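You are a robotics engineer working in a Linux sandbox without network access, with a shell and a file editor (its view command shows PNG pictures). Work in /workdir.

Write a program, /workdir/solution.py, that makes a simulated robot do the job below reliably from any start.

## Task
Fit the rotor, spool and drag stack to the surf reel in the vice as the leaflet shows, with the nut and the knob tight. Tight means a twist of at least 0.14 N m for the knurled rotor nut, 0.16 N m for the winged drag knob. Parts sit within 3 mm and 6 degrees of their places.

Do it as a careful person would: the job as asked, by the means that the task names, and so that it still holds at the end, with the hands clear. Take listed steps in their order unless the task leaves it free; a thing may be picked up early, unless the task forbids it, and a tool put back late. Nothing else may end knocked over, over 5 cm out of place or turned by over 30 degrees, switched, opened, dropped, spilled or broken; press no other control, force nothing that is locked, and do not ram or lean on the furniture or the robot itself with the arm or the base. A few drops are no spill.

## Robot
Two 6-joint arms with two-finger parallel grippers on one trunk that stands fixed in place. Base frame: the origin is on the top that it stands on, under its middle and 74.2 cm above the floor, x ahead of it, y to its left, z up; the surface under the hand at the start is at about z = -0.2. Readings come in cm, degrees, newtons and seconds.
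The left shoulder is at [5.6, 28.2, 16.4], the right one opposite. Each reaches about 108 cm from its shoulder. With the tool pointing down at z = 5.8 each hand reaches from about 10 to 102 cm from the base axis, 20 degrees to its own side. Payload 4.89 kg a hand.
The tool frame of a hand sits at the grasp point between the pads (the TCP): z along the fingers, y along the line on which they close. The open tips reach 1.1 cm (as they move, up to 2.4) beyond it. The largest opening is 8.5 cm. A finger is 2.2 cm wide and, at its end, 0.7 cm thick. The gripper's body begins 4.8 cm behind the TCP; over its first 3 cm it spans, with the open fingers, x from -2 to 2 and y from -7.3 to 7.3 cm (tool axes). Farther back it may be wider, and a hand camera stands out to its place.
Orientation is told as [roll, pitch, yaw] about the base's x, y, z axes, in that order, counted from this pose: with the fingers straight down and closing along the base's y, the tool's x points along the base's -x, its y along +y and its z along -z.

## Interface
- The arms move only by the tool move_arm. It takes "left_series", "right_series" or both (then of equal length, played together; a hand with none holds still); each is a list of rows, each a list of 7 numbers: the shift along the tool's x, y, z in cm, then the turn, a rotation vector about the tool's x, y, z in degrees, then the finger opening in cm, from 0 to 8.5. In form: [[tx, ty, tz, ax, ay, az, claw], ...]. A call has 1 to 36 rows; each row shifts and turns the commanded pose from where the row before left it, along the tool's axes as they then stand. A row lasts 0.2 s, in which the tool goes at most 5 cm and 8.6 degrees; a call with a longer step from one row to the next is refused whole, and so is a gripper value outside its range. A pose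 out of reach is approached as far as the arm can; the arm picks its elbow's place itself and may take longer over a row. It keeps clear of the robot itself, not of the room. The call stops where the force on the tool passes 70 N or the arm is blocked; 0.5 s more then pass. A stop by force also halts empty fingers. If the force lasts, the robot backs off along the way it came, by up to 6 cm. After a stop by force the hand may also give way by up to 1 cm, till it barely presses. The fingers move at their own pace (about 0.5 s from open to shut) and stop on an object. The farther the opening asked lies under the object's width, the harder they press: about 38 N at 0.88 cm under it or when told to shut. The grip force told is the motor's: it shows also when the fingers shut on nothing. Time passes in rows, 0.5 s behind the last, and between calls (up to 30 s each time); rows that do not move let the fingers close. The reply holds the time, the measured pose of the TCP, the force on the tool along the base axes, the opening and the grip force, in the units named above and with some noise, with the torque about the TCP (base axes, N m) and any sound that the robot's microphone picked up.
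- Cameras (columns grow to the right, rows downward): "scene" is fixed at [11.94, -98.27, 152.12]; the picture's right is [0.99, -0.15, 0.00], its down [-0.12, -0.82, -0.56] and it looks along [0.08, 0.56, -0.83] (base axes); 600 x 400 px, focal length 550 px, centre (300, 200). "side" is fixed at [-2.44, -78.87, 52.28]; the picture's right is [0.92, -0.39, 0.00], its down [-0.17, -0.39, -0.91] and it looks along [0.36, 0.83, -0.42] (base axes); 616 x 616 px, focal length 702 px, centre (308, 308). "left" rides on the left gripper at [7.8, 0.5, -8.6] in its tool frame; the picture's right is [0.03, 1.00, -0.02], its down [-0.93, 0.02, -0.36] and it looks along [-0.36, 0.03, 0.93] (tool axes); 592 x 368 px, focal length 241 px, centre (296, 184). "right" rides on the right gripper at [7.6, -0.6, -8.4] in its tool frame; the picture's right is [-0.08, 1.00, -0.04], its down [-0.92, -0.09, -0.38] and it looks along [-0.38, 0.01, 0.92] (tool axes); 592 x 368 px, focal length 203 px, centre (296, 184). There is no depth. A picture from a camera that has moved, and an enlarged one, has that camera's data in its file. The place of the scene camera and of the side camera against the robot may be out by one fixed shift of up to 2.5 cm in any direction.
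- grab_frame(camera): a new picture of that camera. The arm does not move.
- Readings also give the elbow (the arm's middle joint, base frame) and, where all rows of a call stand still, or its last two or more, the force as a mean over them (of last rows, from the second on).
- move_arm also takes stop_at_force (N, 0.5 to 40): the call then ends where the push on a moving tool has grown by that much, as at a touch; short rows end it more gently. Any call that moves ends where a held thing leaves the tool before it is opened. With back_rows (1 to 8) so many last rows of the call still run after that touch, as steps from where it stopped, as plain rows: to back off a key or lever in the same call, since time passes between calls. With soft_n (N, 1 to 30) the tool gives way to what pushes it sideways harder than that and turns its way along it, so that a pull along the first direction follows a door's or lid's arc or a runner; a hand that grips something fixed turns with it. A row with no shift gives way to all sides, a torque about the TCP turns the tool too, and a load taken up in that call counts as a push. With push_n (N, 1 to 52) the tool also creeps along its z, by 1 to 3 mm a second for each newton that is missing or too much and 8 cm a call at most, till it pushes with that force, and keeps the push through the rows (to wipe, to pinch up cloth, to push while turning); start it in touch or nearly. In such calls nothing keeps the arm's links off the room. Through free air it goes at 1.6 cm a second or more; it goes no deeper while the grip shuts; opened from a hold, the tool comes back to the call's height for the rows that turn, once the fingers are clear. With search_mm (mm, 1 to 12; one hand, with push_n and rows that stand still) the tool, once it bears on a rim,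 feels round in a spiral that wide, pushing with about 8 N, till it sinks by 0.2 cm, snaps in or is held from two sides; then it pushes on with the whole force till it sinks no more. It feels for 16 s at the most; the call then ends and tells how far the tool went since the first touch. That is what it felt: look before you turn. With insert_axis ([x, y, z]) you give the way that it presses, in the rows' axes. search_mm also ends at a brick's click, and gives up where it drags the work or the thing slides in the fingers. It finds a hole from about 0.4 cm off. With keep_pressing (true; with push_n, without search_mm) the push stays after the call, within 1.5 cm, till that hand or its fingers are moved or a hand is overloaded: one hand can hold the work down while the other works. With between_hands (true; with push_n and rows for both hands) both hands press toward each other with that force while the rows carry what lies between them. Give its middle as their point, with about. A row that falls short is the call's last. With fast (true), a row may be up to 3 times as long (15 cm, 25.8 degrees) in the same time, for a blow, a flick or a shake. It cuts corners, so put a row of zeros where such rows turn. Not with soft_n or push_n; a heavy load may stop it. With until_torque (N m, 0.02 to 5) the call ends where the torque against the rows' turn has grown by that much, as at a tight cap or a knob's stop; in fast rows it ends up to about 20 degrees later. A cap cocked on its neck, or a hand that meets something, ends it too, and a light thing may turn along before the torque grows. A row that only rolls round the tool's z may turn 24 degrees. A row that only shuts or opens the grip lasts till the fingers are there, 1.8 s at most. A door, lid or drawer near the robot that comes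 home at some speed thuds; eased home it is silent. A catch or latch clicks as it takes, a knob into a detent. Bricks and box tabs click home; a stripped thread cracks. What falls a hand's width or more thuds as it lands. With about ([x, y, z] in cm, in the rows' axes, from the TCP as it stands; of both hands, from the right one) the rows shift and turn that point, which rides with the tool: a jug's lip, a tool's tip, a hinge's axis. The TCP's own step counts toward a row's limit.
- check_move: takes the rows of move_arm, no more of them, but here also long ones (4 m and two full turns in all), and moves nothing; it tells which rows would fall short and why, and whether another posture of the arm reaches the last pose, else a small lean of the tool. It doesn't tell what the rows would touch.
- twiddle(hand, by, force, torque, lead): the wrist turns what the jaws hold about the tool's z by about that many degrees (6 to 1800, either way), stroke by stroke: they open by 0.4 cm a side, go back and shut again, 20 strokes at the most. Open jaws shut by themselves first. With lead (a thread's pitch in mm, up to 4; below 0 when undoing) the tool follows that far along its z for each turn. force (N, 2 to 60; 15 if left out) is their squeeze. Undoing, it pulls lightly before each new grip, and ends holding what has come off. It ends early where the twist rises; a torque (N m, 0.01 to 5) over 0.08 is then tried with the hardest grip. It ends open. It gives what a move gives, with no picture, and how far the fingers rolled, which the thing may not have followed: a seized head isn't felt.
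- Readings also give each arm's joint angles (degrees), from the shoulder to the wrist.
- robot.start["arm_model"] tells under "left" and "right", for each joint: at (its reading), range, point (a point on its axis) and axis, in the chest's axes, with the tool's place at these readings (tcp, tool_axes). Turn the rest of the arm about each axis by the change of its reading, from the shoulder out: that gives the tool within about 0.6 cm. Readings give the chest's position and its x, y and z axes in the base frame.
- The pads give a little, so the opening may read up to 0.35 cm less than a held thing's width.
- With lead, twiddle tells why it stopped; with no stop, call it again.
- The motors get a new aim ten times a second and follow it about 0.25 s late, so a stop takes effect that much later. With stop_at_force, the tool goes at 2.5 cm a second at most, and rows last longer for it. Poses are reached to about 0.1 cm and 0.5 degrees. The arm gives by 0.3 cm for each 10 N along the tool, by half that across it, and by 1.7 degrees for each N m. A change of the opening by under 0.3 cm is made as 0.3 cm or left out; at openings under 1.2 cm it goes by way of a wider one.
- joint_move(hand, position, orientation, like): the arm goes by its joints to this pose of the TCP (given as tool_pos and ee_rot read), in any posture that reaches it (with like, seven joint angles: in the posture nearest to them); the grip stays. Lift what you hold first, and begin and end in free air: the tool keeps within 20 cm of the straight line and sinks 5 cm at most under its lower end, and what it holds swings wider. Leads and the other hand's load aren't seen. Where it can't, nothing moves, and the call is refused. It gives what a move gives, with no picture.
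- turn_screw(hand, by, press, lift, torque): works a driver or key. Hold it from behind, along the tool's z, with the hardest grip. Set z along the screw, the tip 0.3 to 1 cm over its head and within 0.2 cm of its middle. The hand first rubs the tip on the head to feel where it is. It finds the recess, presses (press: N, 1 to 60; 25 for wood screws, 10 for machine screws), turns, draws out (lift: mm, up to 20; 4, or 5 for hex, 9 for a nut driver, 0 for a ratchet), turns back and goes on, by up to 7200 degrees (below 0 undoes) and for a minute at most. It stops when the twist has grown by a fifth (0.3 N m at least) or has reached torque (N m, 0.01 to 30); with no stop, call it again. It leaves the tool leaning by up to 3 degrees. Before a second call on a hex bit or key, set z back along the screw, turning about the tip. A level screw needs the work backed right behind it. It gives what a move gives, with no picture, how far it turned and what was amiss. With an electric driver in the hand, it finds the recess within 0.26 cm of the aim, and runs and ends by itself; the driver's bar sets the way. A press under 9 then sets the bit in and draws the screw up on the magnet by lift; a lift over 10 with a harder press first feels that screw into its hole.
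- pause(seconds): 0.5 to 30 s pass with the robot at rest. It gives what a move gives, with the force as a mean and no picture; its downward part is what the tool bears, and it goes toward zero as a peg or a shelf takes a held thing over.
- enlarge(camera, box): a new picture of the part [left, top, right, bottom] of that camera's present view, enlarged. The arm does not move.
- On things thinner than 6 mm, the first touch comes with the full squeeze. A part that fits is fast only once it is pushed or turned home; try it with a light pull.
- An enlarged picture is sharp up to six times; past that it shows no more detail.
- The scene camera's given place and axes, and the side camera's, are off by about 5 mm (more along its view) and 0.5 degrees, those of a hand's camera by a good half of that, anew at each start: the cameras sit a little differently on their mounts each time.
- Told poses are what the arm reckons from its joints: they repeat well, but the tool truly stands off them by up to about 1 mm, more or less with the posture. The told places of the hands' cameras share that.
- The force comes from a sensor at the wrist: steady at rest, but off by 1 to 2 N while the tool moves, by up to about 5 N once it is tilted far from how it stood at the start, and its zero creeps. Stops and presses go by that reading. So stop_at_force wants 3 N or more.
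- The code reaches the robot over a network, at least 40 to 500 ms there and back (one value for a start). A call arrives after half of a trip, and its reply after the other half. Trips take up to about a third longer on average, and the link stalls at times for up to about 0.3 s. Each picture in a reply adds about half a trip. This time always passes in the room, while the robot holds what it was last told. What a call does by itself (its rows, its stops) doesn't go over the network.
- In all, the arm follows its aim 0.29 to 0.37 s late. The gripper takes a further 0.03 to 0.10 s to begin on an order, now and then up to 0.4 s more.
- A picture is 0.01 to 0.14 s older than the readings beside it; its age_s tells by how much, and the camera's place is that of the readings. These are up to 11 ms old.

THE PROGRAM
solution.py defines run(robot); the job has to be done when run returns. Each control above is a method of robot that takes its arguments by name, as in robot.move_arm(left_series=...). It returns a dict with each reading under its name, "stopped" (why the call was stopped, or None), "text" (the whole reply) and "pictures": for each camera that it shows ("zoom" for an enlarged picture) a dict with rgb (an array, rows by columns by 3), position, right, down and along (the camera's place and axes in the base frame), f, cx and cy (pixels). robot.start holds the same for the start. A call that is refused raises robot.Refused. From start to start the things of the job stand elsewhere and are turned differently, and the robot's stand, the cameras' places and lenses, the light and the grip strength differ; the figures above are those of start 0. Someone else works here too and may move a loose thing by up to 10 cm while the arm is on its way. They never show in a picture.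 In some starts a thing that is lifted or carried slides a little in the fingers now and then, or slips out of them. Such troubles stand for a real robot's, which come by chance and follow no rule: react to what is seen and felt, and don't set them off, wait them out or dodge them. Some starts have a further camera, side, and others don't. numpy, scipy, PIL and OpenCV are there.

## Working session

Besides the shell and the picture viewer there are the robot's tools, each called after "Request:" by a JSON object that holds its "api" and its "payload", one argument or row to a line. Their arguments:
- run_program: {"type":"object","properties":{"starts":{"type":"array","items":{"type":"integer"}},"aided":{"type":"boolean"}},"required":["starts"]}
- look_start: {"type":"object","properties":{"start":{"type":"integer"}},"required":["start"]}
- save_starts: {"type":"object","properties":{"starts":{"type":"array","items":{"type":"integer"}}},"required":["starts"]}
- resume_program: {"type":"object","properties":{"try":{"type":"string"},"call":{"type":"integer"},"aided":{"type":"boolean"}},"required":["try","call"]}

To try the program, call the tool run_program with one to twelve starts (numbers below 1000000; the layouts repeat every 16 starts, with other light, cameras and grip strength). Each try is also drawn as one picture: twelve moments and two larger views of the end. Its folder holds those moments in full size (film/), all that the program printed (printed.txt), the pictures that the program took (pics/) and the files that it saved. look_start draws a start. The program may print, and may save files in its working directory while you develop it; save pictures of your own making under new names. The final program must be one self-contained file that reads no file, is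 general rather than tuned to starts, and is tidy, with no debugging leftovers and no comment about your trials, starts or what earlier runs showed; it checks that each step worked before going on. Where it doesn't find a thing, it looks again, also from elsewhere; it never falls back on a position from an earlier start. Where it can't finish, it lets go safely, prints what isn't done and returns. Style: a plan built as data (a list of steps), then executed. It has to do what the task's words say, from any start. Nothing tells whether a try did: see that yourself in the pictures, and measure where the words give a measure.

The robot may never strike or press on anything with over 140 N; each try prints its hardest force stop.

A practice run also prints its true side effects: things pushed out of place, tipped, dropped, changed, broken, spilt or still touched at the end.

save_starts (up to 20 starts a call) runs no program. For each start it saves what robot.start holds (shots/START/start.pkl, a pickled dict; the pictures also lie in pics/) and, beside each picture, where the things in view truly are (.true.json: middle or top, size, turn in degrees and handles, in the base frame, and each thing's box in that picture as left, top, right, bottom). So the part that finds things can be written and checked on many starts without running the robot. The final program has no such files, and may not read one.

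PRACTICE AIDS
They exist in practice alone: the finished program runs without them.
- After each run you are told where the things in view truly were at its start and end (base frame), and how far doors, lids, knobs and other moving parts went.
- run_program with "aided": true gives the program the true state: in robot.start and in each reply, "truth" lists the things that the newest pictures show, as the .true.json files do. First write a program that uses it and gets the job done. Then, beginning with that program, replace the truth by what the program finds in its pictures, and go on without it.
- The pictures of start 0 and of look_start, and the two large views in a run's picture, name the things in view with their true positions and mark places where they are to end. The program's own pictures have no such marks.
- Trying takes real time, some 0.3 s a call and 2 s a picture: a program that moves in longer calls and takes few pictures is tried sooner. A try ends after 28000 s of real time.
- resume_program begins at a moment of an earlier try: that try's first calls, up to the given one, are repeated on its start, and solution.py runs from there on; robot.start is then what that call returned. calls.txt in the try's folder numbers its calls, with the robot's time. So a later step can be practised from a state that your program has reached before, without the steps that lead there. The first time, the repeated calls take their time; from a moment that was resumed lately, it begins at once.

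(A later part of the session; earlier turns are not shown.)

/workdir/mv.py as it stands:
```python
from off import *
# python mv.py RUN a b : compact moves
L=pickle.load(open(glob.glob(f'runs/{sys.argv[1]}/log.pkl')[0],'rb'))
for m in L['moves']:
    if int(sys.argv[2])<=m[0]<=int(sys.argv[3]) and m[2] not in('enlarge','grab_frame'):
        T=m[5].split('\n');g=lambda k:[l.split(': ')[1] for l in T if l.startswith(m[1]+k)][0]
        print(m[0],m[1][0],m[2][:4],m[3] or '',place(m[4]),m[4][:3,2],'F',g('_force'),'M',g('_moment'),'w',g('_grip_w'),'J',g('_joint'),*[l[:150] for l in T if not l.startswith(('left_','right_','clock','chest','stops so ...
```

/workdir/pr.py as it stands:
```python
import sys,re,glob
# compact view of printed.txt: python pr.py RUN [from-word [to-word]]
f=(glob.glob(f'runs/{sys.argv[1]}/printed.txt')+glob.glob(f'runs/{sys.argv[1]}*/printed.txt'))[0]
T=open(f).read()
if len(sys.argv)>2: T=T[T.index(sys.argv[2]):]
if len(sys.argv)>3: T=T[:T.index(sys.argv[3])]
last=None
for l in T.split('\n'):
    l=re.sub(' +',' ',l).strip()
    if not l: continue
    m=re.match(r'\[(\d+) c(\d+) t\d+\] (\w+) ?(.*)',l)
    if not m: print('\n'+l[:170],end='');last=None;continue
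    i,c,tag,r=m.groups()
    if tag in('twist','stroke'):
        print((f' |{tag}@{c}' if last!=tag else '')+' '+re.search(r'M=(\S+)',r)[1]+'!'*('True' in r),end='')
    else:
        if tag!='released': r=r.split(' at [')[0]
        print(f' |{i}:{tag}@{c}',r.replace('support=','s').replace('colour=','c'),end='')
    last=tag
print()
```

```bash
cd /workdir && sed -n 341,662p src/g_job.py; cat src/h_plan.py
```

```text
        self.trace("held", part, now, [picture], support=support, colour=likeness(part, now, picture), d=place(inverse(arm.tool) @ now) - place(held), r=rotvec_of(inverse(arm.tool) @ now @ inverse(held)), _expected=pose)
        if support < 0.65:
            guesses = [pinch @ shift(Z * depth) @ turn([roll, pitch, 0]) @ inverse(pinch) @ pose
                       for depth in (-0.3, 0, 0.3, 0.6) for roll in (-3, 0, 3) for pitch in range(-24, 25, 8)]
            slid = locate(part, guesses, within(1.1, 0.1, 0.15, step=0.04) @ pinch[:3, :3].T, [picture],
                          near(pose, [0.2, 0.02, 0.1, 2, 4, 1], pinch))
            now, support = max((now, support), slid, key=lambda fit: fit[1])
            self.trace("slid", part, now, [picture], support=support, colour=likeness(part, now, picture), d=place(inverse(arm.tool) @ now) - place(held), r=rotvec_of(inverse(arm.tool) @ now @ inverse(held)))
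        if support > 0.45:
            arm.load = part, inverse(arm.tool) @ now
        return np.max(norm(moved(arm.load[1], part.body) - moved(held, part.body)))

    # -------- putting it on the shaft

    def on_shaft(self, arm, height, yaw=0.0):
        return self.tips[arm] @ shift(Z * height) @ turn(Z * yaw)

    def awkwardness(self, arm, tool, opening):
        """How cramped a pose at the shaft is, and how far the hand has to turn to take it."""
        obstacles = self.pilot.surroundings(arm, place(self.bench.reel))
        if arm.linkage.posture(tool, spare=5) is None:
            return np.inf
        room = self.pilot.room(arm, tool, hand_boxes(opening), obstacles)
        return crowding(room) + norm(rotvec_of(inverse(arm.tool) @ tool)) / 1500

    def roomiest_yaw(self, arm, yaws, height, local, opening):
        """The best of these turns about the shaft for a hand that stands so against this height on the shaft."""
        return min(yaws, key=lambda yaw: self.awkwardness(arm, self.on_shaft(arm, height, yaw) @ local, opening))

    def sidelong_way(self, arm, step, local, opening):
        """For a hand that holds a part from the side: how awkward it is at best, at which turn, and how low the foot gets."""
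        height = max(step.seat, -1 - carry(local, Z * finger_reach(opening))[2]) + 1.3
        yaw = self.roomiest_yaw(arm, range(0, 360, 10), height, local, opening)

        def awkwardness(foot):
            return self.awkwardness(arm, self.on_shaft(arm, foot, yaw) @ local, opening)

        at_best = awkwardness(height)
        while height > step.seat and awkwardness(height - 0.3) < 3:
            height -= 0.3
        return at_best, yaw, height

    def foot_height(self, arm):
        return (inverse(self.tips[arm]) @ arm.tool @ arm.load[1])[2, 3]

    def rise(self, arm):
        arm.glide(self.pilot.standoff(arm, arm.tool, Z, max(self.bench.reel[2, 3] + 6.5 - arm.tool[2, 3], 1)), 2)

    def thread(self, arm, step):
        """Lowers the part in the fingers over the shaft as far as the hand can go, and lets go of it."""
        part, held = arm.load
        if angle_between(-Z, held[:3, 2]) > TILTS[-1] + 1:
            _, yaw, limit = self.sidelong_way(arm, step, inverse(held), arm.opening + FINGER_PLAY)
        else:
            yaws = range(0, 360, 15) if step.yaw is None else [step.yaw]
            yaw, limit = self.roomiest_yaw(arm, yaws, step.seat, inverse(held), arm.opening + FINGER_PLAY), -np.inf
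        self.yaws[part] = yaw

        def tool_for(height):
            return self.on_shaft(arm, height, yaw) @ inverse(arm.load[1])

        self.pilot.travel(arm, tool_for(3))
        for attempt in range(4):
            for _ in range(4):
                arm.glide(tool_for(1), 1)
                if self.check_load(arm) < 0.2:
                    break
            arm.settle(tool_for(0.5))
            fingertips = carry(inverse(arm.load[1]), Z * finger_reach(arm.opening))[2]
            lowest = max(step.seat - 0.15, DEEPEST - fingertips, limit)
            hit = arm.feel(tool_for(max(lowest, -0.8)), TOUCH, 0.15)
            self.trace("down", part, None, [], hit=hit, foot=self.foot_height(arm), F=arm.force)
            if self.foot_height(arm) > -0.3:
                arm.bear([arm.tool] * 2, 6, search_mm=3)
                self.trace("searched", part, None, [], foot=self.foot_height(arm), F=arm.force, text=arm.readings["stopped"])
            elif not hit:
                arm.feel(tool_for(lowest), TOUCH, 0.4)
                self.trace("down", part, None, [], foot=self.foot_height(arm), F=arm.force)
            if self.foot_height(arm) < -0.2:
                arm.release(arm.opening + FINGER_PLAY)
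                self.rise(arm)
                return
        self.rise(arm)
        raise Trouble(f"the {part.name} does not go over the shaft")

    def press(self, arm, step, force):
        """Presses on a fitted part with the fingertips, astride the shaft. Returns by how much they stop too high."""
        opening, face = step.press.opening, step.press.face
        local = hand_down(Z * finger_reach(opening))
        expected = max(step.seat + face, step.press.deepest)
        yaws = range(0, 360, 30) if len(step.part.yaws) == 1 else self.yaws[step.part] + np.array([90, 270])
        yaw = self.roomiest_yaw(arm, yaws, expected, local, opening)

        def tool_for(height):
            return self.on_shaft(arm, max(height, step.press.deepest), yaw) @ local

        above = tool_for(max(expected, 0) + 2.5)
        arm.claw = opening
        self.pilot.travel(arm, above)
        if not arm.feel(tool_for(expected + 0.5), TOUCH, 0.5) or force > TOUCH:
            arm.feel(tool_for(expected - 0.5), force, 0.12)
        excess = arm.tool[2, 3] - tool_for(expected)[2, 3]
        self.trace("pressed", step.part, None, [], excess=excess, F=arm.force)
        arm.glide(above, 2.5)
        return excess

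    def set_down(self, arm, tool):
        """Lowers the part in the fingers towards this pose of the tool until it rests, and lets go without a nudge."""
        self.pilot.travel(arm, self.pilot.standoff(arm, shift(Z) @ tool, -tool[:3, 2], 5))
        if not arm.feel(shift(Z) @ tool, TOUCH, 0.45):
            arm.feel(tool, TOUCH)
        for _ in range(2):
            arm.release(arm.opening + FINGER_PLAY / 2)
        arm.glide(shift(Z * 0.2) @ arm.tool @ shift(-Z * 1.5), 0.5)
        self.back_out(arm)

    def put_back(self, arm, pose, tool):
        """Sets the part in the fingers down where it was taken from."""
        self.set_down(arm, shift(place(pose) - place(tool @ arm.load[1])) @ tool)

    def turn_over(self, arm, grasp):
        """Lays a toppled part down in the open, as much nearer to upright as the grasp allows. Returns the spot."""
        laid = grasp.local @ turn(Y * grasp.swing)
        bounds = bounds_of(moved(laid @ arm.load[1], arm.load[0].body))
        laid = shift(-np.r_[bounds[:2].mean(1), bounds[2, 0] + 0.1]) @ laid
        obstacles, boxes = self.pilot.surroundings(arm), hand_boxes(grasp.opening + FINGER_PLAY)

        def demerit(spot, room):
            apart = gap_between(moved(shift(spot), balls(Z * 6, 6)), obstacles)
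            return norm(spot - place(self.bench.reel)) / 30 + self.bother(arm, spot) - min(room, 7) / 3 - apart / 4

        def cramp(stand):
            return sum(crowding(self.pilot.room(arm, stand @ laid @ shift(-Z * off), boxes, obstacles, low=True) - 2)
                       for off in (0, 8))

        spots = sorted(self.bench.open_spots(), key=lambda open_spot: demerit(*open_spot))[:40]
        stands = [(demerit(spot, room), shift(spot) @ turn(Z * yaw)) for spot, room in spots for yaw in range(0, 360, 30)]
        costs = [cost + cramp(stand) for cost, stand in stands]
        if min(costs, default=np.inf) > HOPELESS / 2:
            raise Trouble("there is no open place on the bench")
        stand = stands[np.argmin(costs)][1]
        self.trace("laying", arm.load[0], stand, [], cost=min(costs), cramp=cramp(stand), at=place(stand))
        self.set_down(arm, stand @ laid)
        return place(stand)

    def sees_seated(self, arm, step):
        """Whether the camera shows the part on its seat, from where the hand is or else from two more sides."""
        part, pictures = step.part, []
        seat = self.on_shaft(arm, step.seat, self.yaws[part])
        while len(pictures) < 3:
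            pictures.append(self.pilot.close_up(arm, part.middle(seat), part.radius, pictures) if pictures
                            else arm.look_at(part.middle(seat), part.radius + 1.5))
            pose, support = refine(part, seat, pictures[-1:], near(seat, [0.02] * 3 + [0.5] * 3, seat))
            self.trace("seated", part, pose, pictures[-1:], support=support, colour=likeness(part, pose, pictures[-1]))
            if support > 0.5 and likeness(part, pose, pictures[-1]) > 0.42:
                return True
        return False

    def is_home(self, arm, step):
        """Whether the part is on its seat. Where the fingertips reach it, they press it home and feel its height."""
        within_reach = step.seat + step.press.face > step.press.deepest
        if not within_reach and self.sees_seated(arm, step):
            return True
        for force in (10, 20, 35):
            excess = self.press(arm, step, force)
            if excess < 0.22:
                return (within_reach and excess > -0.25) or self.sees_seated(arm, step)
        raise Trouble(f"the {step.part.name} sticks {excess:.1f} cm above its seat")

    def align(self, arm, step):
        """Turns a fitted part about the shaft until it stands as the leaflet shows. Tells whether it had to."""
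        part, seat = step.part, self.on_shaft(arm, step.seat, step.yaw)
        for attempt in range(5):
            pictures = self.pilot.close_ups(arm, part.middle(seat), part.radius)
            pose, support = refine(part, best_turn(part, seat, range(360), pictures), pictures)
            error = heading((inverse(seat) @ pose)[:3, 0])
            self.trace("aligned", part, pose, pictures, support=support, error=error)
            if abs(error) < 3:
                return attempt > 0
            turns = [seat @ turn(Z * yaw) for yaw in np.linspace(error, 0, int(abs(error) / 3) + 2)]
            hold = min((grip.tool(yaw, 0, 0) for grip in part.grips for yaw in grip.yaws),
                       key=lambda hold: sum(self.awkwardness(arm, stop @ hold, 2) for stop in [*turns[::8], seat]))
            apart = arm.claw = part.grips[0].width + FINGER_PLAY
            self.pilot.travel(arm, self.pilot.standoff(arm, turns[0] @ hold, Z, 5))
            if not arm.feel(turns[0] @ hold, TOUCH, 0.4):
                arm.grip(0)
                arm.play([pose @ hold for pose in turns[1:]], stop_at_force=12)
                self.trace("turned", part, None, [], F=arm.force, M=arm.moment, w=arm.opening, stopped=arm.readings["stopped"])
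                arm.grip(apart)
            self.rise(arm)
        raise Trouble(f"the {part.name} stays turned by {error:.0f} degrees")

    def bring(self, step, found, failed):
        """One try at getting a part that was found onto the shaft. Tells whether it left the fingers near the shaft."""
        part, pose, grasp, lifted = found.part, found.pose, None, False
        try:
            grasp, pose = self.choose_grasp(step, found, failed)
            failed.append(pose @ grasp.local)
            self.approach(part, pose, grasp)
            if isinstance(grasp.grip, Dab):
                self.bench.expect(step.part, self.drag_clear(grasp.arm, part, pose))
                return False
            self.take(step.part, pose @ part.stance, grasp)
            lifted = True
            self.lift(grasp.arm, pose)
            if grasp.swing is not None:
                self.bench.expect(step.part, self.turn_over(grasp.arm, grasp))
                return False
            self.thread(grasp.arm, step)
            return True
        except Lost as loss:
            print(f"Looking again: {loss}.")
            if lifted:
                failed.pop()
        except Trouble as trouble:
            print(f"Trying again: {trouble}.")
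            if lifted and grasp.arm.load:
                self.put_back(grasp.arm, pose @ part.stance, pose @ grasp.local)
                lifted = False
            if not lifted:
                self.bench.expect(step.part, place(pose))
        return lifted and norm(place(grasp.arm.tool) - place(self.bench.reel)) < 11

    def fit(self, step):
        part, failed, last_seen = step.part, [], place(self.bench.reel)
        found = self.find(part, [part], last_seen)
        for attempt in range(ATTEMPTS):
            if attempt or not found:
                found = self.find(part, [part, *TOPPLED.get(part, [])], last_seen)
            if not found:
                raise Trouble(f"the {part.name} is nowhere to be seen")
            at_the_shaft = self.bring(step, found, failed)
            arm = self.pilot.arm
            last_seen = carry(arm.tool, Z * 2)
            if at_the_shaft and self.is_home(arm, step):
                if step.yaw is not None:
                    self.align(arm, step)
                self.bench.mount(part, self.on_shaft(arm, step.seat, self.yaws[part]))
                return
            self.look_down(last_seen)
        raise Trouble(f"the {part.name} could not be brought to the shaft")

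    # -------- screwing it down

    def wring(self, arm, enough):
        """Grips the part and turns it on in small steps. Returns the greatest twist that it has withstood."""
        arm.rest()
        idle, greatest = arm.moment[2], 0.0
        arm.grip(0)
        for _ in range(12):
            arm.play([arm.tool @ turn(Z * 3.5)])
            at_once = arm.moment[2]
            arm.rest()
            greatest = max(greatest, (at_once + arm.moment[2]) / 2 - idle)
            self.trace("twist", None, None, [], M=(at_once + arm.moment[2]) / 2 - idle, w=arm.opening)
            if greatest >= enough:
                break
        return greatest

    def screw_down(self, arm, step, height):
        """Screws a part down from this height in half turns, then wrings it until it withstands well over the twist asked for."""
        part, grip = step.part, step.part.grips[0]
        apart, twists = 2 * part.radius + FINGER_PLAY, []
        tools = [self.on_shaft(arm, height, self.yaws[part]) @ grip.tool(yaw, 0, 0) for yaw in grip.yaws]
        tool = min((tool for tool in tools if arm.linkage.posture(tool) is not None),
                   key=lambda tool: abs(arm.linkage.posture(tool)[5] + 50))
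        arm.claw = apart
        self.pilot.travel(arm, self.pilot.standoff(arm, tool, Z, 3))
        if arm.feel(tool, TOUCH, 0.5):
            raise Trouble(f"the fingers do not get round the {part.name}")
        for _ in range(30):
            arm.settle(tool)
            if not twists:
                arm.grip(0)
                stroke = 90 - arm.posture[5]
                resisted = arm.play(arm.roll(stroke), until_torque=0.12, push_n=3)
                self.trace("stroke", part, None, [], stopped=bool(resisted), M=arm.moment[2], F=arm.force, w=arm.opening)
                arm.grip(apart)
                height = max(height - THREAD_PITCH * stroke / 360, step.seat)
            if twists or resisted:
                twist = self.wring(arm, 1.6 * step.twist)
                arm.grip(apart)
                if twist > step.twist:
                    twists.append(twist)
                if twist >= 1.6 * step.twist or sum(twist > 1.15 * step.twist for twist in twists) == 3:
                    break
            arm.follow(arm.roll(-180 if arm.posture[5] > 30 else 0))
            tool = self.on_shaft(arm, height) @ grip.tool(heading(-(inverse(self.tips[arm]) @ arm.tool)[:3, 0]), 0, 0)
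        else:
            raise Trouble(f"the {part.name} does not get tight")
        self.yaws[part] = heading(-(inverse(self.tips[arm]) @ arm.tool)[:3, 0])
        self.rise(arm)
        excess = self.press(arm, step, TOUCH)
        if excess > 0.25:
            raise Trouble(f"the {part.name} is fast {excess:.1f} cm above its seat")

    def tighten(self, step):
        """Tightens a part. If it has dragged along the one under it, that is set right and the twist is tried again."""
        for height in (step.seat + THREAD_LENGTH, step.seat, step.seat, step.seat):
            self.screw_down(self.pilot.arm, step, height)
            if step.over is None or not self.align(self.pilot.arm, step.over):
                return
        raise Trouble(f"the {step.part.name} keeps turning the {step.over.part.name}")

    # -------- leaving

    def let_go(self):
        """Frees the working hand wherever it is. What it holds is first lowered until it rests on something."""
        arm = self.pilot.arm
        if arm.load:
            arm.feel(shift(Z * (self.bench.height - arm.tool[2, 3])) @ arm.tool, TOUCH, 0.45)
        arm.release(arm.opening + FINGER_PLAY)
        self.back_out(arm)

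    def withdraw(self):
        for arm in self.pilot.arms:
            self.pilot.park(arm)

    def trace(self, *a, **k):
        pass


# ---------------------------------------------------------------- the plan

THREAD_PITCH = 0.1
THREAD_LENGTH = 0.62


@dataclass(frozen=True)
class Do:
    what: str
    skill: object

    def __str__(self):
        return self.what

    def execute(self, job):
        self.skill(job)


@dataclass(frozen=True)
class Press:
    """How a part is pressed home: the fingers' opening, the height of the face they meet, how far down they get."""
    opening: float
    face: float
    deepest: float = DEEPEST


@dataclass(frozen=True)
class Fit:
    """Put a part on the shaft. Its foot ends at the height seat, counted from the shaft's tip."""
    part: Part
    seat: float
    press: Press
    yaw: float = None   # its turn against the reel, if that matters

    def __str__(self):
        return f"fit the {self.part.name}"

    def execute(self, job):
        job.fit(self)


@dataclass(frozen=True)
class Tighten:
    """Screw a part down to its seat, with at least this twist (N m)."""
    part: Part
    seat: float
    press: Press
    twist: float
    over: Fit = None   # the step that fitted the part under it, if that one has to keep its turn

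    def __str__(self):
        return f"tighten the {self.part.name}"

    def execute(self, job):
        job.tighten(self)


INTO_THE_SPOOL = Press(1.1, 0.15, deepest=-1.4)
FIT_ROTOR = Fit(ROTOR, -7.33, Press(1.7, 2.15), yaw=0)
PLAN = [
    Do("survey the bench", Job.survey),
    Do("measure the reel", Job.measure_reel),
    Do("take stock of the parts", Job.take_stock),
    Fit(BEARING, -7.98, Press(1.5, 0.8)),
    Fit(CLUTCH, -7.15, Press(1.7, 1.2)),
    Fit(HOOD, -7.6, Press(1.7, 1.85)),
    FIT_ROTOR,
    Fit(NUT, -4.53, Press(1.4, 1.35)),
    Tighten(NUT, -5.15, Press(1.4, 1.35), twist=0.14, over=FIT_ROTOR),
    Fit(CLICK, -3.78, Press(1.2, 0.75)),
    Fit(SPOOL, -5.15, Press(4.0, 4.35)),
    Fit(CARBON, -2.58, INTO_THE_SPOOL),
    Fit(STEEL, -2.43, INTO_THE_SPOOL),
    Fit(CARBON, -2.28, INTO_THE_SPOOL),
    Fit(BRONZE, -2.13, INTO_THE_SPOOL),
    Fit(CARBON, -1.98, INTO_THE_SPOOL),
    Fit(PLATE, -1.8, Press(1.2, 0.6)),
    Fit(KNOB, -0.55, Press(1.4, 2.3)),
    Tighten(KNOB, -1.17, Press(1.4, 2.3), twist=0.16),
    Do("take the hands away", Job.withdraw),
]


def run(robot):
    job = Job(robot, [step.part for step in PLAN if isinstance(step, Fit)])
    for index, step in enumerate(PLAN):
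        try:
            step.execute(job)
        except Trouble as trouble:
            print(f"Could not {step}: {trouble}.")
            print("Not done: " + "; ".join(map(str, PLAN[index:])) + ".")
            for way_out in (job.let_go, job.withdraw):
                with contextlib.suppress(Trouble):
                    way_out()
            return
        print(f"Done: {step}.")
```

```bash
cd /workdir && cat src/e_arm.py src/f_pilot.py
```

```text
# ---------------------------------------------------------------- the arms

class Linkage:
    """An arm's kinematics in its elbow-up posture.

    A posture is (swing, shoulder, elbow, pitch of the wrist, side lean of the tool, roll of the tool).
    """

    def __init__(self, start, side):
        model = start["arm_model"][side]
        points = np.array(model["point"])
        self.shoulder = start["chest position"] + points[0] @ np.array(start["chest axes"])
        self.inward = -np.sign(self.shoulder[1])
        self.offset = abs((points[5] - points[0]) @ model["axis"][1])
        self.upper = norm(np.cross(points[3] - points[1], model["axis"][1]))
        self.fore = norm(points[4] - points[3])
        self.wrist = abs((points[6] - points[5]) @ model["axis"][5])
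        self.hand = abs((model["tcp"] - points[5]) @ model["axis"][6])
        self.elbow_limit, self.roll_limit = model["range"][3][1], model["range"][6][1]

    def _axes(self, swing):
        return level(swing), level(swing + 90)

    def posture(self, tool, spare=2):
        """The posture for a tool pose, or None if the arm cannot take it with room to spare."""
        centre = place(tool) - self.hand * tool[:3, 2] - self.shoulder
        if norm(centre[:2]) < self.offset + 1 + spare / 2:
            return None
        swing = heading(centre) - self.inward * np.degrees(np.arcsin(self.offset / norm(centre[:2])))
        ahead, left = self._axes(swing)
        link = unit(np.cross(tool[:3, 2], left))
        out, up = (centre - self.wrist * link) @ np.c_[ahead, Z]
        cosine = (out ** 2 + up ** 2 - self.upper ** 2 - self.fore ** 2) / (2 * self.upper * self.fore)
        elbow = np.arccos(np.clip(cosine, -1, 1))
        if not 5 * spare < np.degrees(elbow) < self.elbow_limit - spare:
            return None
        shoulder = np.arctan2(out, up) - np.arctan2(self.fore * np.sin(elbow), self.upper + self.fore * np.cos(elbow))
        pitch = np.arctan2(-link[2], link @ ahead)
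        roll = np.arctan2(tool[:3, 1] @ link, -tool[:3, 0] @ link)
        lean = np.arcsin(tool[:3, 2] @ left)
        if abs(np.degrees(roll)) > self.roll_limit - 2 * spare or abs(np.degrees(lean)) > 78 - 2 * spare:
            return None
        return np.r_[swing, np.degrees([shoulder, elbow, pitch, lean, roll])]

    def joints(self, posture):
        """The places of elbow and wrist in the arm's plane, the step to the upper arm's plane, and the tool."""
        ahead, left = self._axes(posture[0])
        shoulder, fore = np.radians([posture[1], posture[1] + posture[2]])
        elbow = self.shoulder + self.upper * (np.sin(shoulder) * ahead + np.cos(shoulder) * Z)
        wrist = elbow + self.fore * (np.sin(fore) * ahead + np.cos(fore) * Z)
        step = self.inward * self.offset * left
        tool = (shift(wrist + step) @ turn(Z * posture[0]) @ turn(Y * posture[3]) @ shift(X * self.wrist)
                @ turn(X * posture[4]) @ hand_down(-Z * self.hand, -posture[5]))
        return elbow, wrist, step, tool

    def tool(self, posture):
        return self.joints(posture)[3]

    def shape(self, posture):
        """The arm as balls: shoulder and upper arm, forearm, wrist."""
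        elbow, wrist, step, tool = self.joints(posture)
        centre, along = carry(tool, -Z * self.hand), tool[:3, 2]
        lid = 1.47 * step + 4.9 * level(np.arange(0, 360, 45)) @ [level(posture[0]), Z, Z]
        upper = [rod(self.shoulder, self.shoulder + 1.1 * step, 6.6), rod(self.shoulder + step, elbow + step, 5.8)]
        fore = [rod(elbow + 1.1 * step, elbow, 6.4), balls(elbow + lid, 1.5), rod(elbow, wrist, 4.8)]
        end = [rod(wrist - 0.1 * step, wrist + step, 4.6), rod(wrist + step, centre, 4.6),
               rod(centre - 2 * along, centre + 8 * along, 4.3)]
        return [np.concatenate(group) for group in (upper, fore, end)]

    @cached_property
    def foot(self):
        ground = self.shoulder * [1, 1, 0]
        return np.concatenate([rod(ground + Z * 3, self.shoulder + Z, 7),
                               moved(shift(ground), block((-9.5, 9.5), (-9.5, 9.5), (-0.6, 0.6), ball=0.6))])


class Arm:
    """One arm with its gripper and camera. All moves are reckoned from the measured pose."""

    def __init__(self, robot, readings, side):
        self.robot, self.readings, self.side = robot, readings, side
        self.linkage = Linkage(robot.start, side)
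        self.camera = Camera()
        self.claw = WIDE_OPEN
        self.load = None   # the part in the fingers and its pose in the tool's frame
        self.lens = Picture(robot.start["pictures"][side], self.camera, self.tool, self.opening)

    @property
    def tool(self):
        pose = shift(self.readings[self.side + "_tool_pos"])
        pose[:3, :3] = Rotation.from_euler("xyz", self.readings[self.side + "_ee_rot"], degrees=True).as_matrix()
        return pose @ hand_down([0, 0, 0])

    @property
    def posture(self):
        posture = self.linkage.posture(self.tool, spare=-1)
        if posture is None:
            raise Trouble(f"the {self.side} arm is in a posture from which no way is known")
        return posture

    @property
    def mount(self):
        """The camera's pose in the tool's frame."""
        return inverse(self.lens.tool) @ self.lens.pose

    @property
    def opening(self):
        return self.readings[self.side + "_grip_width"]

    @property
    def squeeze(self):
        return self.readings[self.side + "_grasp_force"]

    @property
    def force(self):
        return np.array(self.readings[self.side + "_force"])

    @property
    def moment(self):
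        return np.array(self.readings[self.side + "_moment"])

    def boxes(self):
        """Boxes round the hand and what it holds."""
        if self.load is None:
            return hand_boxes(max(self.opening, self.claw))
        part, held = self.load
        return np.concatenate([hand_boxes(self.opening), [bounds_of(moved(held, part.body))]])

    def call(self, control, **arguments):
        try:
            reply = getattr(self.robot, control)(**arguments)
        except self.robot.Refused as refusal:
            raise Trouble(f"{control} was refused: {refusal}") from refusal
        self.readings.update(reply)
        return reply

    def rows(self, poses):
        steps = [inverse(a) @ b for a, b in itertools.pairwise([self.tool, *poses])]
        return [[*map(float, place(step)), *map(float, rotvec_of(step)), float(self.claw)] for step in steps]

    def play(self, poses, **options):
        """Moves through the poses, one a row. Returns why the move was stopped, or None."""
        rows = self.rows(poses)
        for first in range(0, len(rows), 36):
            stopped = self.call("move_arm", **{self.side + "_series": rows[first:first + 36]}, **options)["stopped"]
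            if stopped and "left the tool" in stopped:
                self.load = None
                raise Lost("a part slipped out of the fingers")
            if stopped:
                return stopped
        return None

    def line(self, goal, pace, spin=7.0):
        """Poses on the straight way to the goal, at most a pace apart."""
        start = self.tool
        way, twist = place(goal) - place(start), rotvec_of(inverse(start) @ goal)
        count = int(max(1, np.ceil(norm(way) / pace), np.ceil(norm(twist) / spin)))
        return [shift(way * t) @ start @ turn(twist * t) for t in np.arange(1, count + 1) / count]

    def roll(self, degrees):
        """Poses on a turn about the tool's own axis."""
        return [self.tool @ turn(Z * part) for part in np.linspace(0, degrees, int(abs(degrees) / 21) + 2)[1:]]

    def follow(self, poses, **options):
        """Moves through free air, comes to rest and checks that the hand has arrived."""
        stopped = self.play([*poses, poses[-1]], **options)
        miss = inverse(self.tool) @ poses[-1]
        if stopped or norm(place(miss)) > 0.8 or norm(rotvec_of(miss)) > 3:
            raise Trouble(f"the {self.side} hand did not get there: {stopped or 'it fell short'}")

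    def glide(self, goal, pace=3.0):
        self.follow(self.line(goal, pace))

    def settle(self, goal):
        """Takes out the small error that a longer move leaves."""
        for _ in range(3):
            miss = inverse(self.tool) @ goal
            if norm(place(miss)) < 0.025 and norm(rotvec_of(miss)) < 0.25:
                return
            self.glide(goal, 1.5)

    def feel(self, goal, force, pace=0.15):
        """Moves slowly towards the goal. Tells whether it met this force on the way."""
        return self.play(self.line(goal, pace), stop_at_force=force) is not None

    def bear(self, poses, force, **options):
        """Moves through the poses while pushing straight down with this force."""
        return self.play(poses, push_n=force, insert_axis=(-self.tool[2, :3]).tolist(), **options)

    def grip(self, opening):
        self.claw = float(np.clip(opening, 0, WIDE_OPEN))
        self.play([self.tool] * 2)

    def release(self, opening):
        self.load = None
        self.grip(opening)

    def rest(self, seconds=0.5):
        self.call("pause", seconds=seconds)

    def look(self, box=None):
        if box is None:
            raw = self.call("grab_frame", camera=self.side)["pictures"][self.side]
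        else:
            raw = self.call("enlarge", camera=self.side, box=[int(round(v)) for v in box])["pictures"]["zoom"]
        return Picture(raw, self.camera, self.tool, self.opening)

    def look_at(self, point, radius):
        """An enlarged picture of the ball with this radius round the point."""
        as_at_start = carry(self.lens.tool @ inverse(self.tool), point)
        distance = norm(as_at_start - place(self.lens.pose))
        size = self.lens.size
        half = size * np.clip(radius * self.lens.f / distance / size[1], 1 / 12, 1 / 2)
        middle = np.clip(self.lens.project(as_at_start), half, size - half)
        return self.look([*(middle - half), *(middle + half)])


# ---------------------------------------------------------------- finding ways

PARKED = np.array([0.0, -10, 40, -80, 0, 0])
CAMERA_POLE = np.concatenate([drum(5.8, 0, 8), block((-5, 7), (-2.6, 2.6), (8, 10.6), ball=0.6), balls((-8, 0, 12), 4.5),
                              rod((0, 0, 12), (-14.5, 0, 78), 2.5), rod((-14.5, 0, 78), (-14.5, 0, 110), 2.5)])


def crowding(gap):
    """How much a narrow gap counts against a pose."""
    return 20 * max(0.1 - gap, 0) + 3 * max(1.2 - gap, 0) ** 2 + 0.1 * max(2.5 - gap, 0)


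class Pilot:
    """Moves the arms clear of the workplace. One arm works at a time; the other stands upright."""

    def __init__(self, robot, bench):
        readings = dict(robot.start)
        self.bench = bench
        self.arms = [Arm(robot, readings, side) for side in ("left", "right")]

    def other(self, arm):
        return self.arms[arm is self.arms[0]]

    def surroundings(self, arm, without=None):
        other = self.other(arm).linkage
        return np.concatenate([self.bench.obstacles(without), CAMERA_POLE, other.foot,
                               swollen(np.concatenate(other.shape(PARKED)), 1.5)])

    def gaps(self, arm, posture, boxes, obstacles):
        """The gaps round the arm in this posture; its links have to keep more distance than the hand.

        They are: hand to the low things on the bench, hand to obstacles, hand to its own arm,
        wrist to the arm's base, links to obstacles, and anything to the walls.
        """
        if posture is None:
            return np.full(6, -np.inf)
        tool = arm.linkage.tool(posture)
        upper, fore, wrist = arm.linkage.shape(posture)
        base, links = np.concatenate([upper, arm.linkage.foot]), np.concatenate([upper, fore, wrist])
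        own = np.concatenate([base, fore])
        outermost = np.concatenate([links, balls(carry(tool, corners_of(boxes)), 0)])
        to_walls = self.bench.walls[:, 2] - outermost[:, :2] @ self.bench.walls[:, :2].T - outermost[:, 3:]
        heights = outermost[:, 2] - outermost[:, 3] - self.bench.height - LOW_THINGS
        return np.array([heights.min(), *(gaps_to_boxes(boxes, tool, shape).min(initial=AMPLE) for shape in (obstacles, own)),
                         gap_between(swollen(wrist, 3.3), base),
                         min(gap_between(swollen(links, 1), obstacles), heights[:len(links)].min()),
                         to_walls.min(initial=AMPLE) - 1])

    def room(self, arm, tool, boxes, obstacles, low=False):
        """The least gap round the arm with its tool at this pose. A hand that works low down is let near the bench."""
        return self.gaps(arm, arm.linkage.posture(tool), boxes, obstacles)[int(low):].min()

    def way(self, arm, goal):
        """Postures that lead to the goal, as directly as the room allows."""
        obstacles, boxes, start = self.surroundings(arm), arm.boxes(), arm.posture
        ends = [(end, np.maximum(self.gaps(arm, end, boxes, obstacles), least) - 0.3)
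                for end, least in ((start, -np.inf), (goal, 0))]

        def roomy(posture, margin):
            """A gap that is narrow at an end may stay so, except that the hand has to get away from things."""
            allowed = np.min([gaps + (np.arange(6) < 2) * 0.15 * length([posture, end]) for end, gaps in ends], axis=0)
            return np.all(self.gaps(arm, posture, boxes, obstacles) >= np.minimum(allowed, margin))

        def detours(posture, far):
            tool = arm.linkage.tool(posture)
            steps = [Z * 0, Z * 7, -7 * tool[:3, 2], Z * 15, -15 * tool[:3, 2], Z * 26]
            steps += [Z * rise + 0.7 * rise * level(side) for rise in far for side in range(0, 360, 60)]
            return [tuple(p) for step in steps if (p := arm.linkage.posture(shift(step) @ tool, spare=0)) is not None]

        def length(stops):
            return norm(np.diff([place(arm.linkage.tool(stop)) for stop in stops], axis=0)).sum()

        @cache
        def clear(a, b, margin):
            count = int(max(length([a, b]) / 2.5, np.abs(np.subtract(a, b)).max() / 8)) + 2
            return all(roomy(posture, margin) for posture in np.linspace(a, b, count)[1:])

        for margin, far in ((ROOMY, ()), (ROOMY, (10, 18)), (ROOMY / 2, (10, 18))):
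            ways = [(tuple(start), a, b, tuple(goal)) for a in detours(start, far) for b in detours(goal, far)]
            for stops in sorted(ways, key=length):
                if all(clear(*stops[first:first + 2], margin) for first in (0, 2, 1)):
                    return np.array(stops)
        raise Trouble(f"the {arm.side} arm has no clear way")

    def swing(self, arm, goal):
        poses = []
        for a, b in itertools.pairwise(self.way(arm, goal)):
            if np.abs(a - b).max() > 0.05:
                steps = [inverse(p) @ q for p, q in itertools.pairwise(map(arm.linkage.tool, np.linspace(a, b, 21)))]
                count = int(20 * max(max(norm(place(step)) / 4.3, norm(rotvec_of(step)) / 7.6) for step in steps)) + 1
                poses += [arm.linkage.tool(p) for p in [*np.linspace(a, b, count + 1)[1:], b]]
        if poses:
            arm.follow(poses[:-1])

    def park(self, arm):
        if np.abs(arm.posture - PARKED).max() > 3:
            self.swing(arm, PARKED)

    def travel(self, arm, tool):
        goal = arm.linkage.posture(tool)
        if goal is None:
            raise Trouble(f"a pose is out of the {arm.side} arm's reach")
        self.park(self.other(arm))
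        self.arm = arm
        self.swing(arm, goal)

    def can_stand(self, arm, tool, boxes=hand_boxes(WIDE_OPEN)):
        return self.room(arm, tool, boxes, self.surroundings(arm)) >= ROOMY

    def standoff(self, arm, tool, way, least):
        """The nearest pose along this way from the tool's, at least so far off, where the hand has ample room."""
        obstacles = self.surroundings(arm)
        poses = [shift(way * distance) @ tool for distance in np.arange(least, least + 16, 1.5)]
        gaps = np.array([self.gaps(arm, arm.linkage.posture(pose), arm.boxes(), obstacles) for pose in poses])
        return poses[np.argmin(np.sum(np.minimum(gaps - ROOMY, 0) ** 2 - 50 * np.minimum(gaps, 0), axis=1))]

    def look_down(self, x, y, arms):
        """A wide and a closer picture from straight above this spot, by the first of the arms that gets there."""
        for arm in arms:
            tool = frame(Y, X, -Z, np.array([x, y, 48.0])) @ inverse(arm.mount)
            if self.can_stand(arm, tool):
                with contextlib.suppress(Trouble):
                    arm.claw = WIDE_OPEN
                    self.travel(arm, tool)
                    return [arm.look(), arm.look(np.r_[arm.lens.size / 4, arm.lens.size * 3 / 4])]
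        return []

    def viewpoint(self, arm, target, radius, sights, shunned):
        """A handy pose with a free view of the target, well aside from these sights and if possible from the shunned ones."""
        obstacles = np.concatenate([self.surroundings(arm, target), arm.linkage.foot])
        offsets = obstacles[:, :3] - target
        yaw = heading(target - arm.linkage.shoulder) - np.clip(arm.posture[5], -90, 90)
        choices = []
        for slant, azimuth in itertools.product((17, 30, 45), range(0, 360, 30)):
            sight = carry(turn(Z * azimuth) @ turn(Y * slant), -Z)
            if any(angle_between(sight, other) < 28 for other in sights):
                continue
            beside = (norm(np.cross(offsets, sight)) - obstacles[:, 3])[offsets @ sight < -1]
            hidden = np.clip(1 - np.min(beside, initial=99) / (radius + 0.4), 0, 2)
            hidden += 0.5 * any(angle_between(sight, other) < 28 for other in shunned)
            for distance, spin in itertools.product((19, 27), (0, 70, -70)):
                upright = hand_down([0, 0, 0], yaw + spin)
                aim = carry(upright, Z * distance - place(arm.mount))
                tool = shift(target) @ swivel(aim, sight) @ upright @ shift(-Z * distance)
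                effort = angle_between(aim, sight) + 0.1 * abs(spin) + 0.5 * norm(place(tool) - place(arm.tool))
                choices.append((effort + slant + 2 * distance + 150 * hidden, tool))
        return next((tool for _, tool in sorted(choices, key=lambda c: c[0]) if self.can_stand(arm, tool)), None)

    def close_up(self, arm, target, radius, earlier, shunned=()):
        """One more enlarged picture of the target, from another side than the earlier ones."""
        tool = self.viewpoint(arm, target, radius, [target - place(picture.pose) for picture in earlier], shunned)
        if tool is None:
            raise Trouble(f"the {arm.side} hand has no view of a spot")
        arm.claw = WIDE_OPEN
        self.travel(arm, tool)
        picture = arm.look_at(target, 1.15 * radius + 1.3)
        picture.mask(self.surroundings(arm, target), target)
        return picture

    def close_ups(self, arm, target, radius, shunned=()):
        first = self.close_up(arm, target, radius, [], shunned)
        return [first, self.close_up(arm, target, radius, [first], shunned)]
```

```bash
cd /workdir && python pr.py 038_start135 "Done: take stock" | cut -c1-1500 | head -60; echo ------; python pr.py 038_start134 "Done: take stock" | cut -c1-1200 | head -40
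```

```text
Done: take stock of the parts. |3:inspect@42 s1.0 c0.99 foot=1.21 stance=0.0 |4:grasp@42 cost=0.08 side=right tilt=40.0 swing=None kind=Grip |5:hover@48 s0.96 c0.98 d=[ 0.01 0.01 -0.05] |6:gripped@50 w=2.08 F=[ 0.7 -2.6 3.7] g=34.0
TOPPLED pinion bearing 90 [33.6 5. 2.7] |7:inspect@63 s1.0 c0.99 foot=-0.0 stance=0.0 |8:inspect@63 s1.0 c0.98 foot=0.38 stance=90.0 |9:grasp@63 cost=0.14 side=right tilt=0.0 swing=None kind=Grip |10:hover@69 s1.0 c0.98 d=[0.02 0.02 0. ] |11:gripped@71 w=2.18 F=[ 0.1 -0.2 0.6] g=33.7 |12:held@76 s0.99 c0.96 d=[-0.01 0.03 0.02] r=[ 0.2 -0.25 -0.05] |13:down@80 hit=False foot=-0.77 F=[-0.4 0. 0.2] |14:down@81 foot=-7.17 F=[ 3.4 -0.9 1.7] |15:seated@84 s0.81 c0.58
Done: fit the pinion bearing. |16:inspect@88 s0.88 c0.99 foot=0.8 stance=0.0 |17:grasp@88 cost=0.13 side=right tilt=40.0 swing=None kind=Grip |18:hover@94 s0.91 c0.77 d=[0.06 0.04 0.05] |19:gripped@96 w=2.82 F=[-0.5 -1.7 -0.5] g=34.0
TOPPLE FAILED a pose is out of the right arm's reach |20:inspect@108 s0.99 c0.99 foot=0.56 stance=0.0 |21:inspect@108 s0.98 c0.96 foot=0.79 stance=90.0 |22:inspect@108 s0.94 c0.01 foot=0.25 stance=180.0 |23:grasp@108 cost=0.59 side=right tilt=20.0 swing=None kind=Grip |24:hover@114 s0.78 c0.99 d=[-0. 0.02 -0.09] |25:gripped@116 w=2.75 F=[-0.5 -0.4 -0.4] g=33.5 |26:held@121 s0.8 c0.99 d=[0.03 0.03 0.02] r=[ 0.56 2.08 -0.27] |27:down@125 hit=False foot=-0.75 F=[-0.7 0.8 -0.1] |28:down@126 foot=-7.08 F=[-1. 0.5 0. ] |29:pressed@131 excess=-0.06 F=[0.4 0. 1.1]
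Done: fit the roller clutch. |30:inspect@136 s0.95 c1.0 foot=0.84 stance=0.0 |31:grasp@136 cost=0.11 side=right tilt=40.0 swing=None kind=Grip |32:hover@142 s0.81 c1.0 d=[ 0.07 -0.05 0.05] |33:gripped@144 w=3.81 F=[-0.4 -1.2 -0.6] g=33.2
STOP 148 stopped in row 9 (right hand): the force on the tool passed its limit [ 25.81 -20.02 15.42]
TOPPLE FAILED the right hand did not get there: stopped in row 9 (right hand): the force on the tool passed its limit at 70 N (the readings are from after the stop); the 
NOTE 150 heard: thud
STOP 151 stopped in row 6 (right hand): the force on the tool passed its limit [ 27.49 -14.15 13.9 ]
Could not fit the clutch hood: the right hand did not get there: stopped in row 6 (right hand): the force on the tool passed its limit at 70 N (the readings are from afte
Not done: fit the clutch hood; fit the surf reel rotor; fit the knurled rotor nut; tighten the knurled rotor nut; fit the click wheel; fit the surf reel spool; fit the ca
STOP 153 stopped in row 3 (right hand): the force on the tool passed its limit [ 27.86 -14.12 14.01]
real 250 s, cpu 39 s
------

Done: take stock of the parts. |2:inspect@56 s0.99 c0.99 foot=1.3 stance=0.0 |3:grasp@56 cost=0.03 side=right tilt=40.0 swing=None kind=Grip |4:hover@62 s0.95 c0.96 d=[-0. -0.03 -0.03] |5:gripped@64 w=2.2 F=[-0.5 -3.8 0.6] g=37.7
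TOPPLED pinion bearing 90 [ 14.4 -17.5 3. ] |6:changes@76 n=[[-0.2, -44.9, 0.3], [14.0, -17.6, 0.9]] |7:inspect@80 s0.98 c0.99 foot=0.17 stance=0.0 |8:inspect@80 s0.99 c0.98 foot=0.55 stance=90.0 |9:grasp@80 cost=0.29 side=right tilt=10.0 swing=None kind=Grip |10:hover@86 s0.0 c0.0 d=[0. 0. 0.]
Looking again: the pinion bearing has been moved. |11:inspect@94 s0.97 c0.99 foot=0.11 stance=0.0 |12:inspect@94 s0.98 c0.98 foot=0.5 stance=90.0 |13:grasp@94 cost=0.28 side=right tilt=10.0 swing=None kind=Grip |14:hover@100 s0.99 c0.99 d=[-0.01 -0.02 -0.03] |15:gripped@102 w=2.2 F=[0.1 0.4 0.6] g=37.4 |16:held@107 s0.97 c0.92 d=[-0. -0.01 -0.02] r=[ 0.12 -0.36 0.09] |17:down@111 hit=False foot=-0.77 F=[ 0.9 -0.2 0.7] |18:down@112 foot=-4.76 F=[ 0.5 -0.4 0.1] |19:seated@115 s0.79 c0.67
Done: fit the pinion bearing. |20:inspect@119 s0.92 c0.99 foot=0.14 stance=0.0 |21:grasp@119 cost=0.09 side=right tilt=40.0 swing=None kind=Grip |22:hover@126 s0.9 c0.36 d=[-0.01 0.01 -0.02] |23:gripped@128 w=2.72 F=[ 0.9 -0.7 0.6] g=37.7
TOPPLE FAILED the right arm has no clear way
STOP 133 stopped in row 10 (right hand): the force on the tool passed its limit [ 22.22 -15.22 13.52]
Could not fit the roller clutch: the right hand did not get there: stopped in row 10 (right hand): the force on the tool passed its limit at 97 N (the readings are from a
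Not done: fit the roller clutch; fit the clutch hood; fit the surf reel rotor; fit the knurled rotor nut; tighten the knurled rotor nut; fit the click wheel; fit the surf
STOP 135 stopped in row 4 (right hand): the force on the tool passed its limit [ 22.17 -15.11 15.11]
STOP 136 stopped in row 3 (right hand): the force on the tool passed its limit [ 23.54 -15.72 15.56]
real 212 s, cpu 41 s
```

```bash
cd /workdir && python mv.py 038_start135 143 153 | cut -c1-330; echo; python mv.py 038_start134 127 136 | cut -c1-330; ls runs/038_start135 runs/038_start135/film
```

```text
143 r move {'stop_at_force': 4.5} [ 22.58 -24.22   3.18] [-0.37  0.52 -0.77] F [-0.8, -1.1, -0.5] M [0.17, -0.07, -0.07] w 4.8 J [-19.7, -15.4, 0.0, 155.2, 105.7, 68.4, -151.8]
144 r move  [ 22.59 -24.23   3.18] [-0.37  0.52 -0.77] F [-0.4, -1.2, -0.6] M [0.19, -0.02, -0.04] w 3.81 J [-19.7, -15.1, 0.0, 155.1, 105.6, 68.4, -151.8]
145 r move  [ 22.59 -24.23   3.54] [-0.37  0.52 -0.77] F [-0.5, -1.2, -1.3] M [0.22, 0.0, -0.07] w 3.81 J [-19.7, -15.9, 0.0, 154.8, 104.4, 68.4, -151.8]
146 r move  [ 25.39 -28.15   9.28] [-0.37  0.52 -0.77] F [-1.0, -0.4, -1.2] M [0.13, -0.06, -0.07] w 3.81 J [-25.8, -21.0, 0.0, 145.7, 88.5, 71.9, -157.1]
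147 r move  [ 25.8  -20.01  25.37] [-0.28 -0.95  0.17] F [2.4, 0.0, 0.7] M [0.09, -0.05, -0.2] w 3.81 J [44.5, 28.5, 0.0, 96.7, 24.2, 118.7, 5.6]
148 r move  [ 25.81 -20.02  15.42] [-0.27 -0.95  0.17] F [3.0, 0.0, 0.7] M [0.09, -0.06, -0.27] w 3.81 J [44.7, 37.6, 0.0, 100.2, 36.4, 118.9, 4.9] stopped in row 9 (right hand): the force on the tool passed its limit at 70 N (the readings are from after the stop); the commanded pose is now the me
149 r move {'stop_at_force': 4.5} [ 25.68 -19.89  14.43] [-0.26 -0.95  0.17] F [0.4, 0.4, 1.5] M [0.15, 0.01, -0.05] w 3.81 J [45.1, 38.4, 0.0, 100.4, 37.7, 119.0, 4.8] the right wrist leant on something, up to 41 N hardest press of base, trunk or arm so far: 41 N stopped in row 4 (right hand): the force on the tool changed by a
150 r move  [ 25.76 -19.94  14.91] [-0.26 -0.95  0.17] F [1.0, 1.5, 0.6] M [0.11, 0.03, 0.13] w 4.8 J [45.0, 37.9, 0.0, 100.3, 37.2, 119.1, 4.9] the right wrist leant on something, up to 16 N heard: thud hardest press of base, trunk or arm so far: 41 N
151 r move  [ 27.49 -14.15  13.9 ] [-0.26 -0.95  0.15] F [1.9, -1.1, 1.2] M [0.14, -0.05, -0.13] w 4.8 J [48.1, 44.1, 0.0, 89.1, 33.4, 116.5, 4.1] hardest press of base, trunk or arm so far: 41 N stopped in row 6 (right hand): the force on the tool passed its limit at 70 N (the readings are from after the stop); the commanded po
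152 r move  [ 27.46 -14.24  13.95] [-0.25 -0.95  0.15] F [2.5, -4.0, 1.2] M [0.08, -0.03, -0.15] w 5.76 J [48.1, 44.0, 0.0, 89.4, 33.4, 116.7, 4.2] hardest press of base, trunk or arm so far: 41 N
153 r move  [ 27.86 -14.12  14.01] [-0.2  -0.96  0.17] F [5.0, -3.5, -0.5] M [-0.05, -0.08, -0.38] w 5.79 J [49.0, 44.3, 0.0, 89.2, 32.6, 118.7, 5.1] hardest press of base, trunk or arm so far: 41 N stopped in row 3 (right hand): the force on the tool passed its limit at 106 N (the readings are from after the stop); the commande

127 r move {'stop_at_force': 4.5} [ 15.56 -26.57   2.5 ] [-0.33 -0.55 -0.77] F [0.9, -0.8, 0.7] M [0.14, 0.04, -0.04] w 3.72 J [35.2, 0.0, 0.0, 144.2, 106.7, 105.0, 160.9]
128 r move  [ 15.56 -26.57   2.5 ] [-0.33 -0.55 -0.77] F [0.9, -0.7, 0.6] M [0.11, 0.04, -0.03] w 2.72 J [35.2, 0.0, 0.0, 144.2, 106.7, 105.0, 160.9]
129 r move  [ 15.55 -26.58   2.85] [-0.33 -0.55 -0.77] F [0.6, -0.3, 0.1] M [0.06, 0.03, 0.01] w 2.72 J [35.1, -0.7, 0.0, 144.0, 105.9, 105.0, 160.9]
130 r move  [ 18.45 -21.64   9.81] [-0.33 -0.55 -0.77] F [0.4, -0.9, -0.5] M [0.05, 0.04, -0.01] w 2.72 J [38.8, -2.1, 0.0, 130.5, 90.2, 102.8, 163.9]
131 r move {'stop_at_force': 4.5} [ 18.42 -21.58   2.49] [-0.33 -0.55 -0.77] F [0.6, -0.5, 1.7] M [0.04, 0.07, 0.0] w 2.72 J [39.0, 7.6, 0.0, 135.4, 104.8, 102.7, 164.0] stopped in row 19 (right hand): the force on the tool changed by as much as was asked; the commanded pose now lies on the row's line, as far along as 
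132 r move  [ 18.42 -21.58   2.49] [-0.33 -0.55 -0.77] F [0.7, -0.2, 0.4] M [0.06, 0.04, 0.0] w 3.72 J [39.0, 7.6, 0.0, 135.4, 104.8, 102.7, 164.0]
133 r move  [ 22.22 -15.22  13.52] [-0.38 -0.63 -0.68] F [-1.5, -3.2, 2.0] M [0.21, -0.19, 0.07] w 3.72 J [43.0, 9.6, 0.0, 113.0, 76.8, 101.6, 168.6] stopped in row 10 (right hand): the force on the tool passed its limit at 97 N (the readings are from after the stop); the commanded pose is now the m
134 r move  [ 22.21 -15.25  13.38] [-0.37 -0.62 -0.69] F [0.7, -0.7, 0.2] M [0.09, 0.04, -0.04] w 4.72 J [42.9, 9.2, 0.0, 113.4, 77.5, 101.5, 168.3]
135 r move  [ 22.17 -15.11  15.11] [-0.42 -0.68 -0.6 ] F [-1.3, -4.2, 2.1] M [0.29, -0.1, -0.01] w 4.72 J [43.5, 12.6, 0.0, 108.7, 69.1, 102.0, 170.2] stopped in row 4 (right hand): the force on the tool passed its limit at 99 N (the readings are from after the stop); the commanded pose is now the me
136 r move  [ 23.54 -15.72  15.56] [-0.4  -0.71 -0.58] F [-0.2, -5.4, 1.6] M [0.18, -0.08, -0.21] w 4.72 J [42.7, 13.4, 0.0, 107.5, 67.7, 104.4, 162.9] stopped in row 3 (right hand): the force on the tool passed its limit at 98 N (the readings are from after the stop); the commanded pose is now the me
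runs/038_start135:
calls.txt
film
film.png
log.pkl
pics
printed.txt
solution.py

runs/038_start135/film:
00_0s.png
01_19s.png
02_36s.png
03_61s.png
04_82s.png
05_108s.png
06_128s.png
07_153s.png
08_184s.png
09_220s.png
10_259s.png
11_300s.png
```

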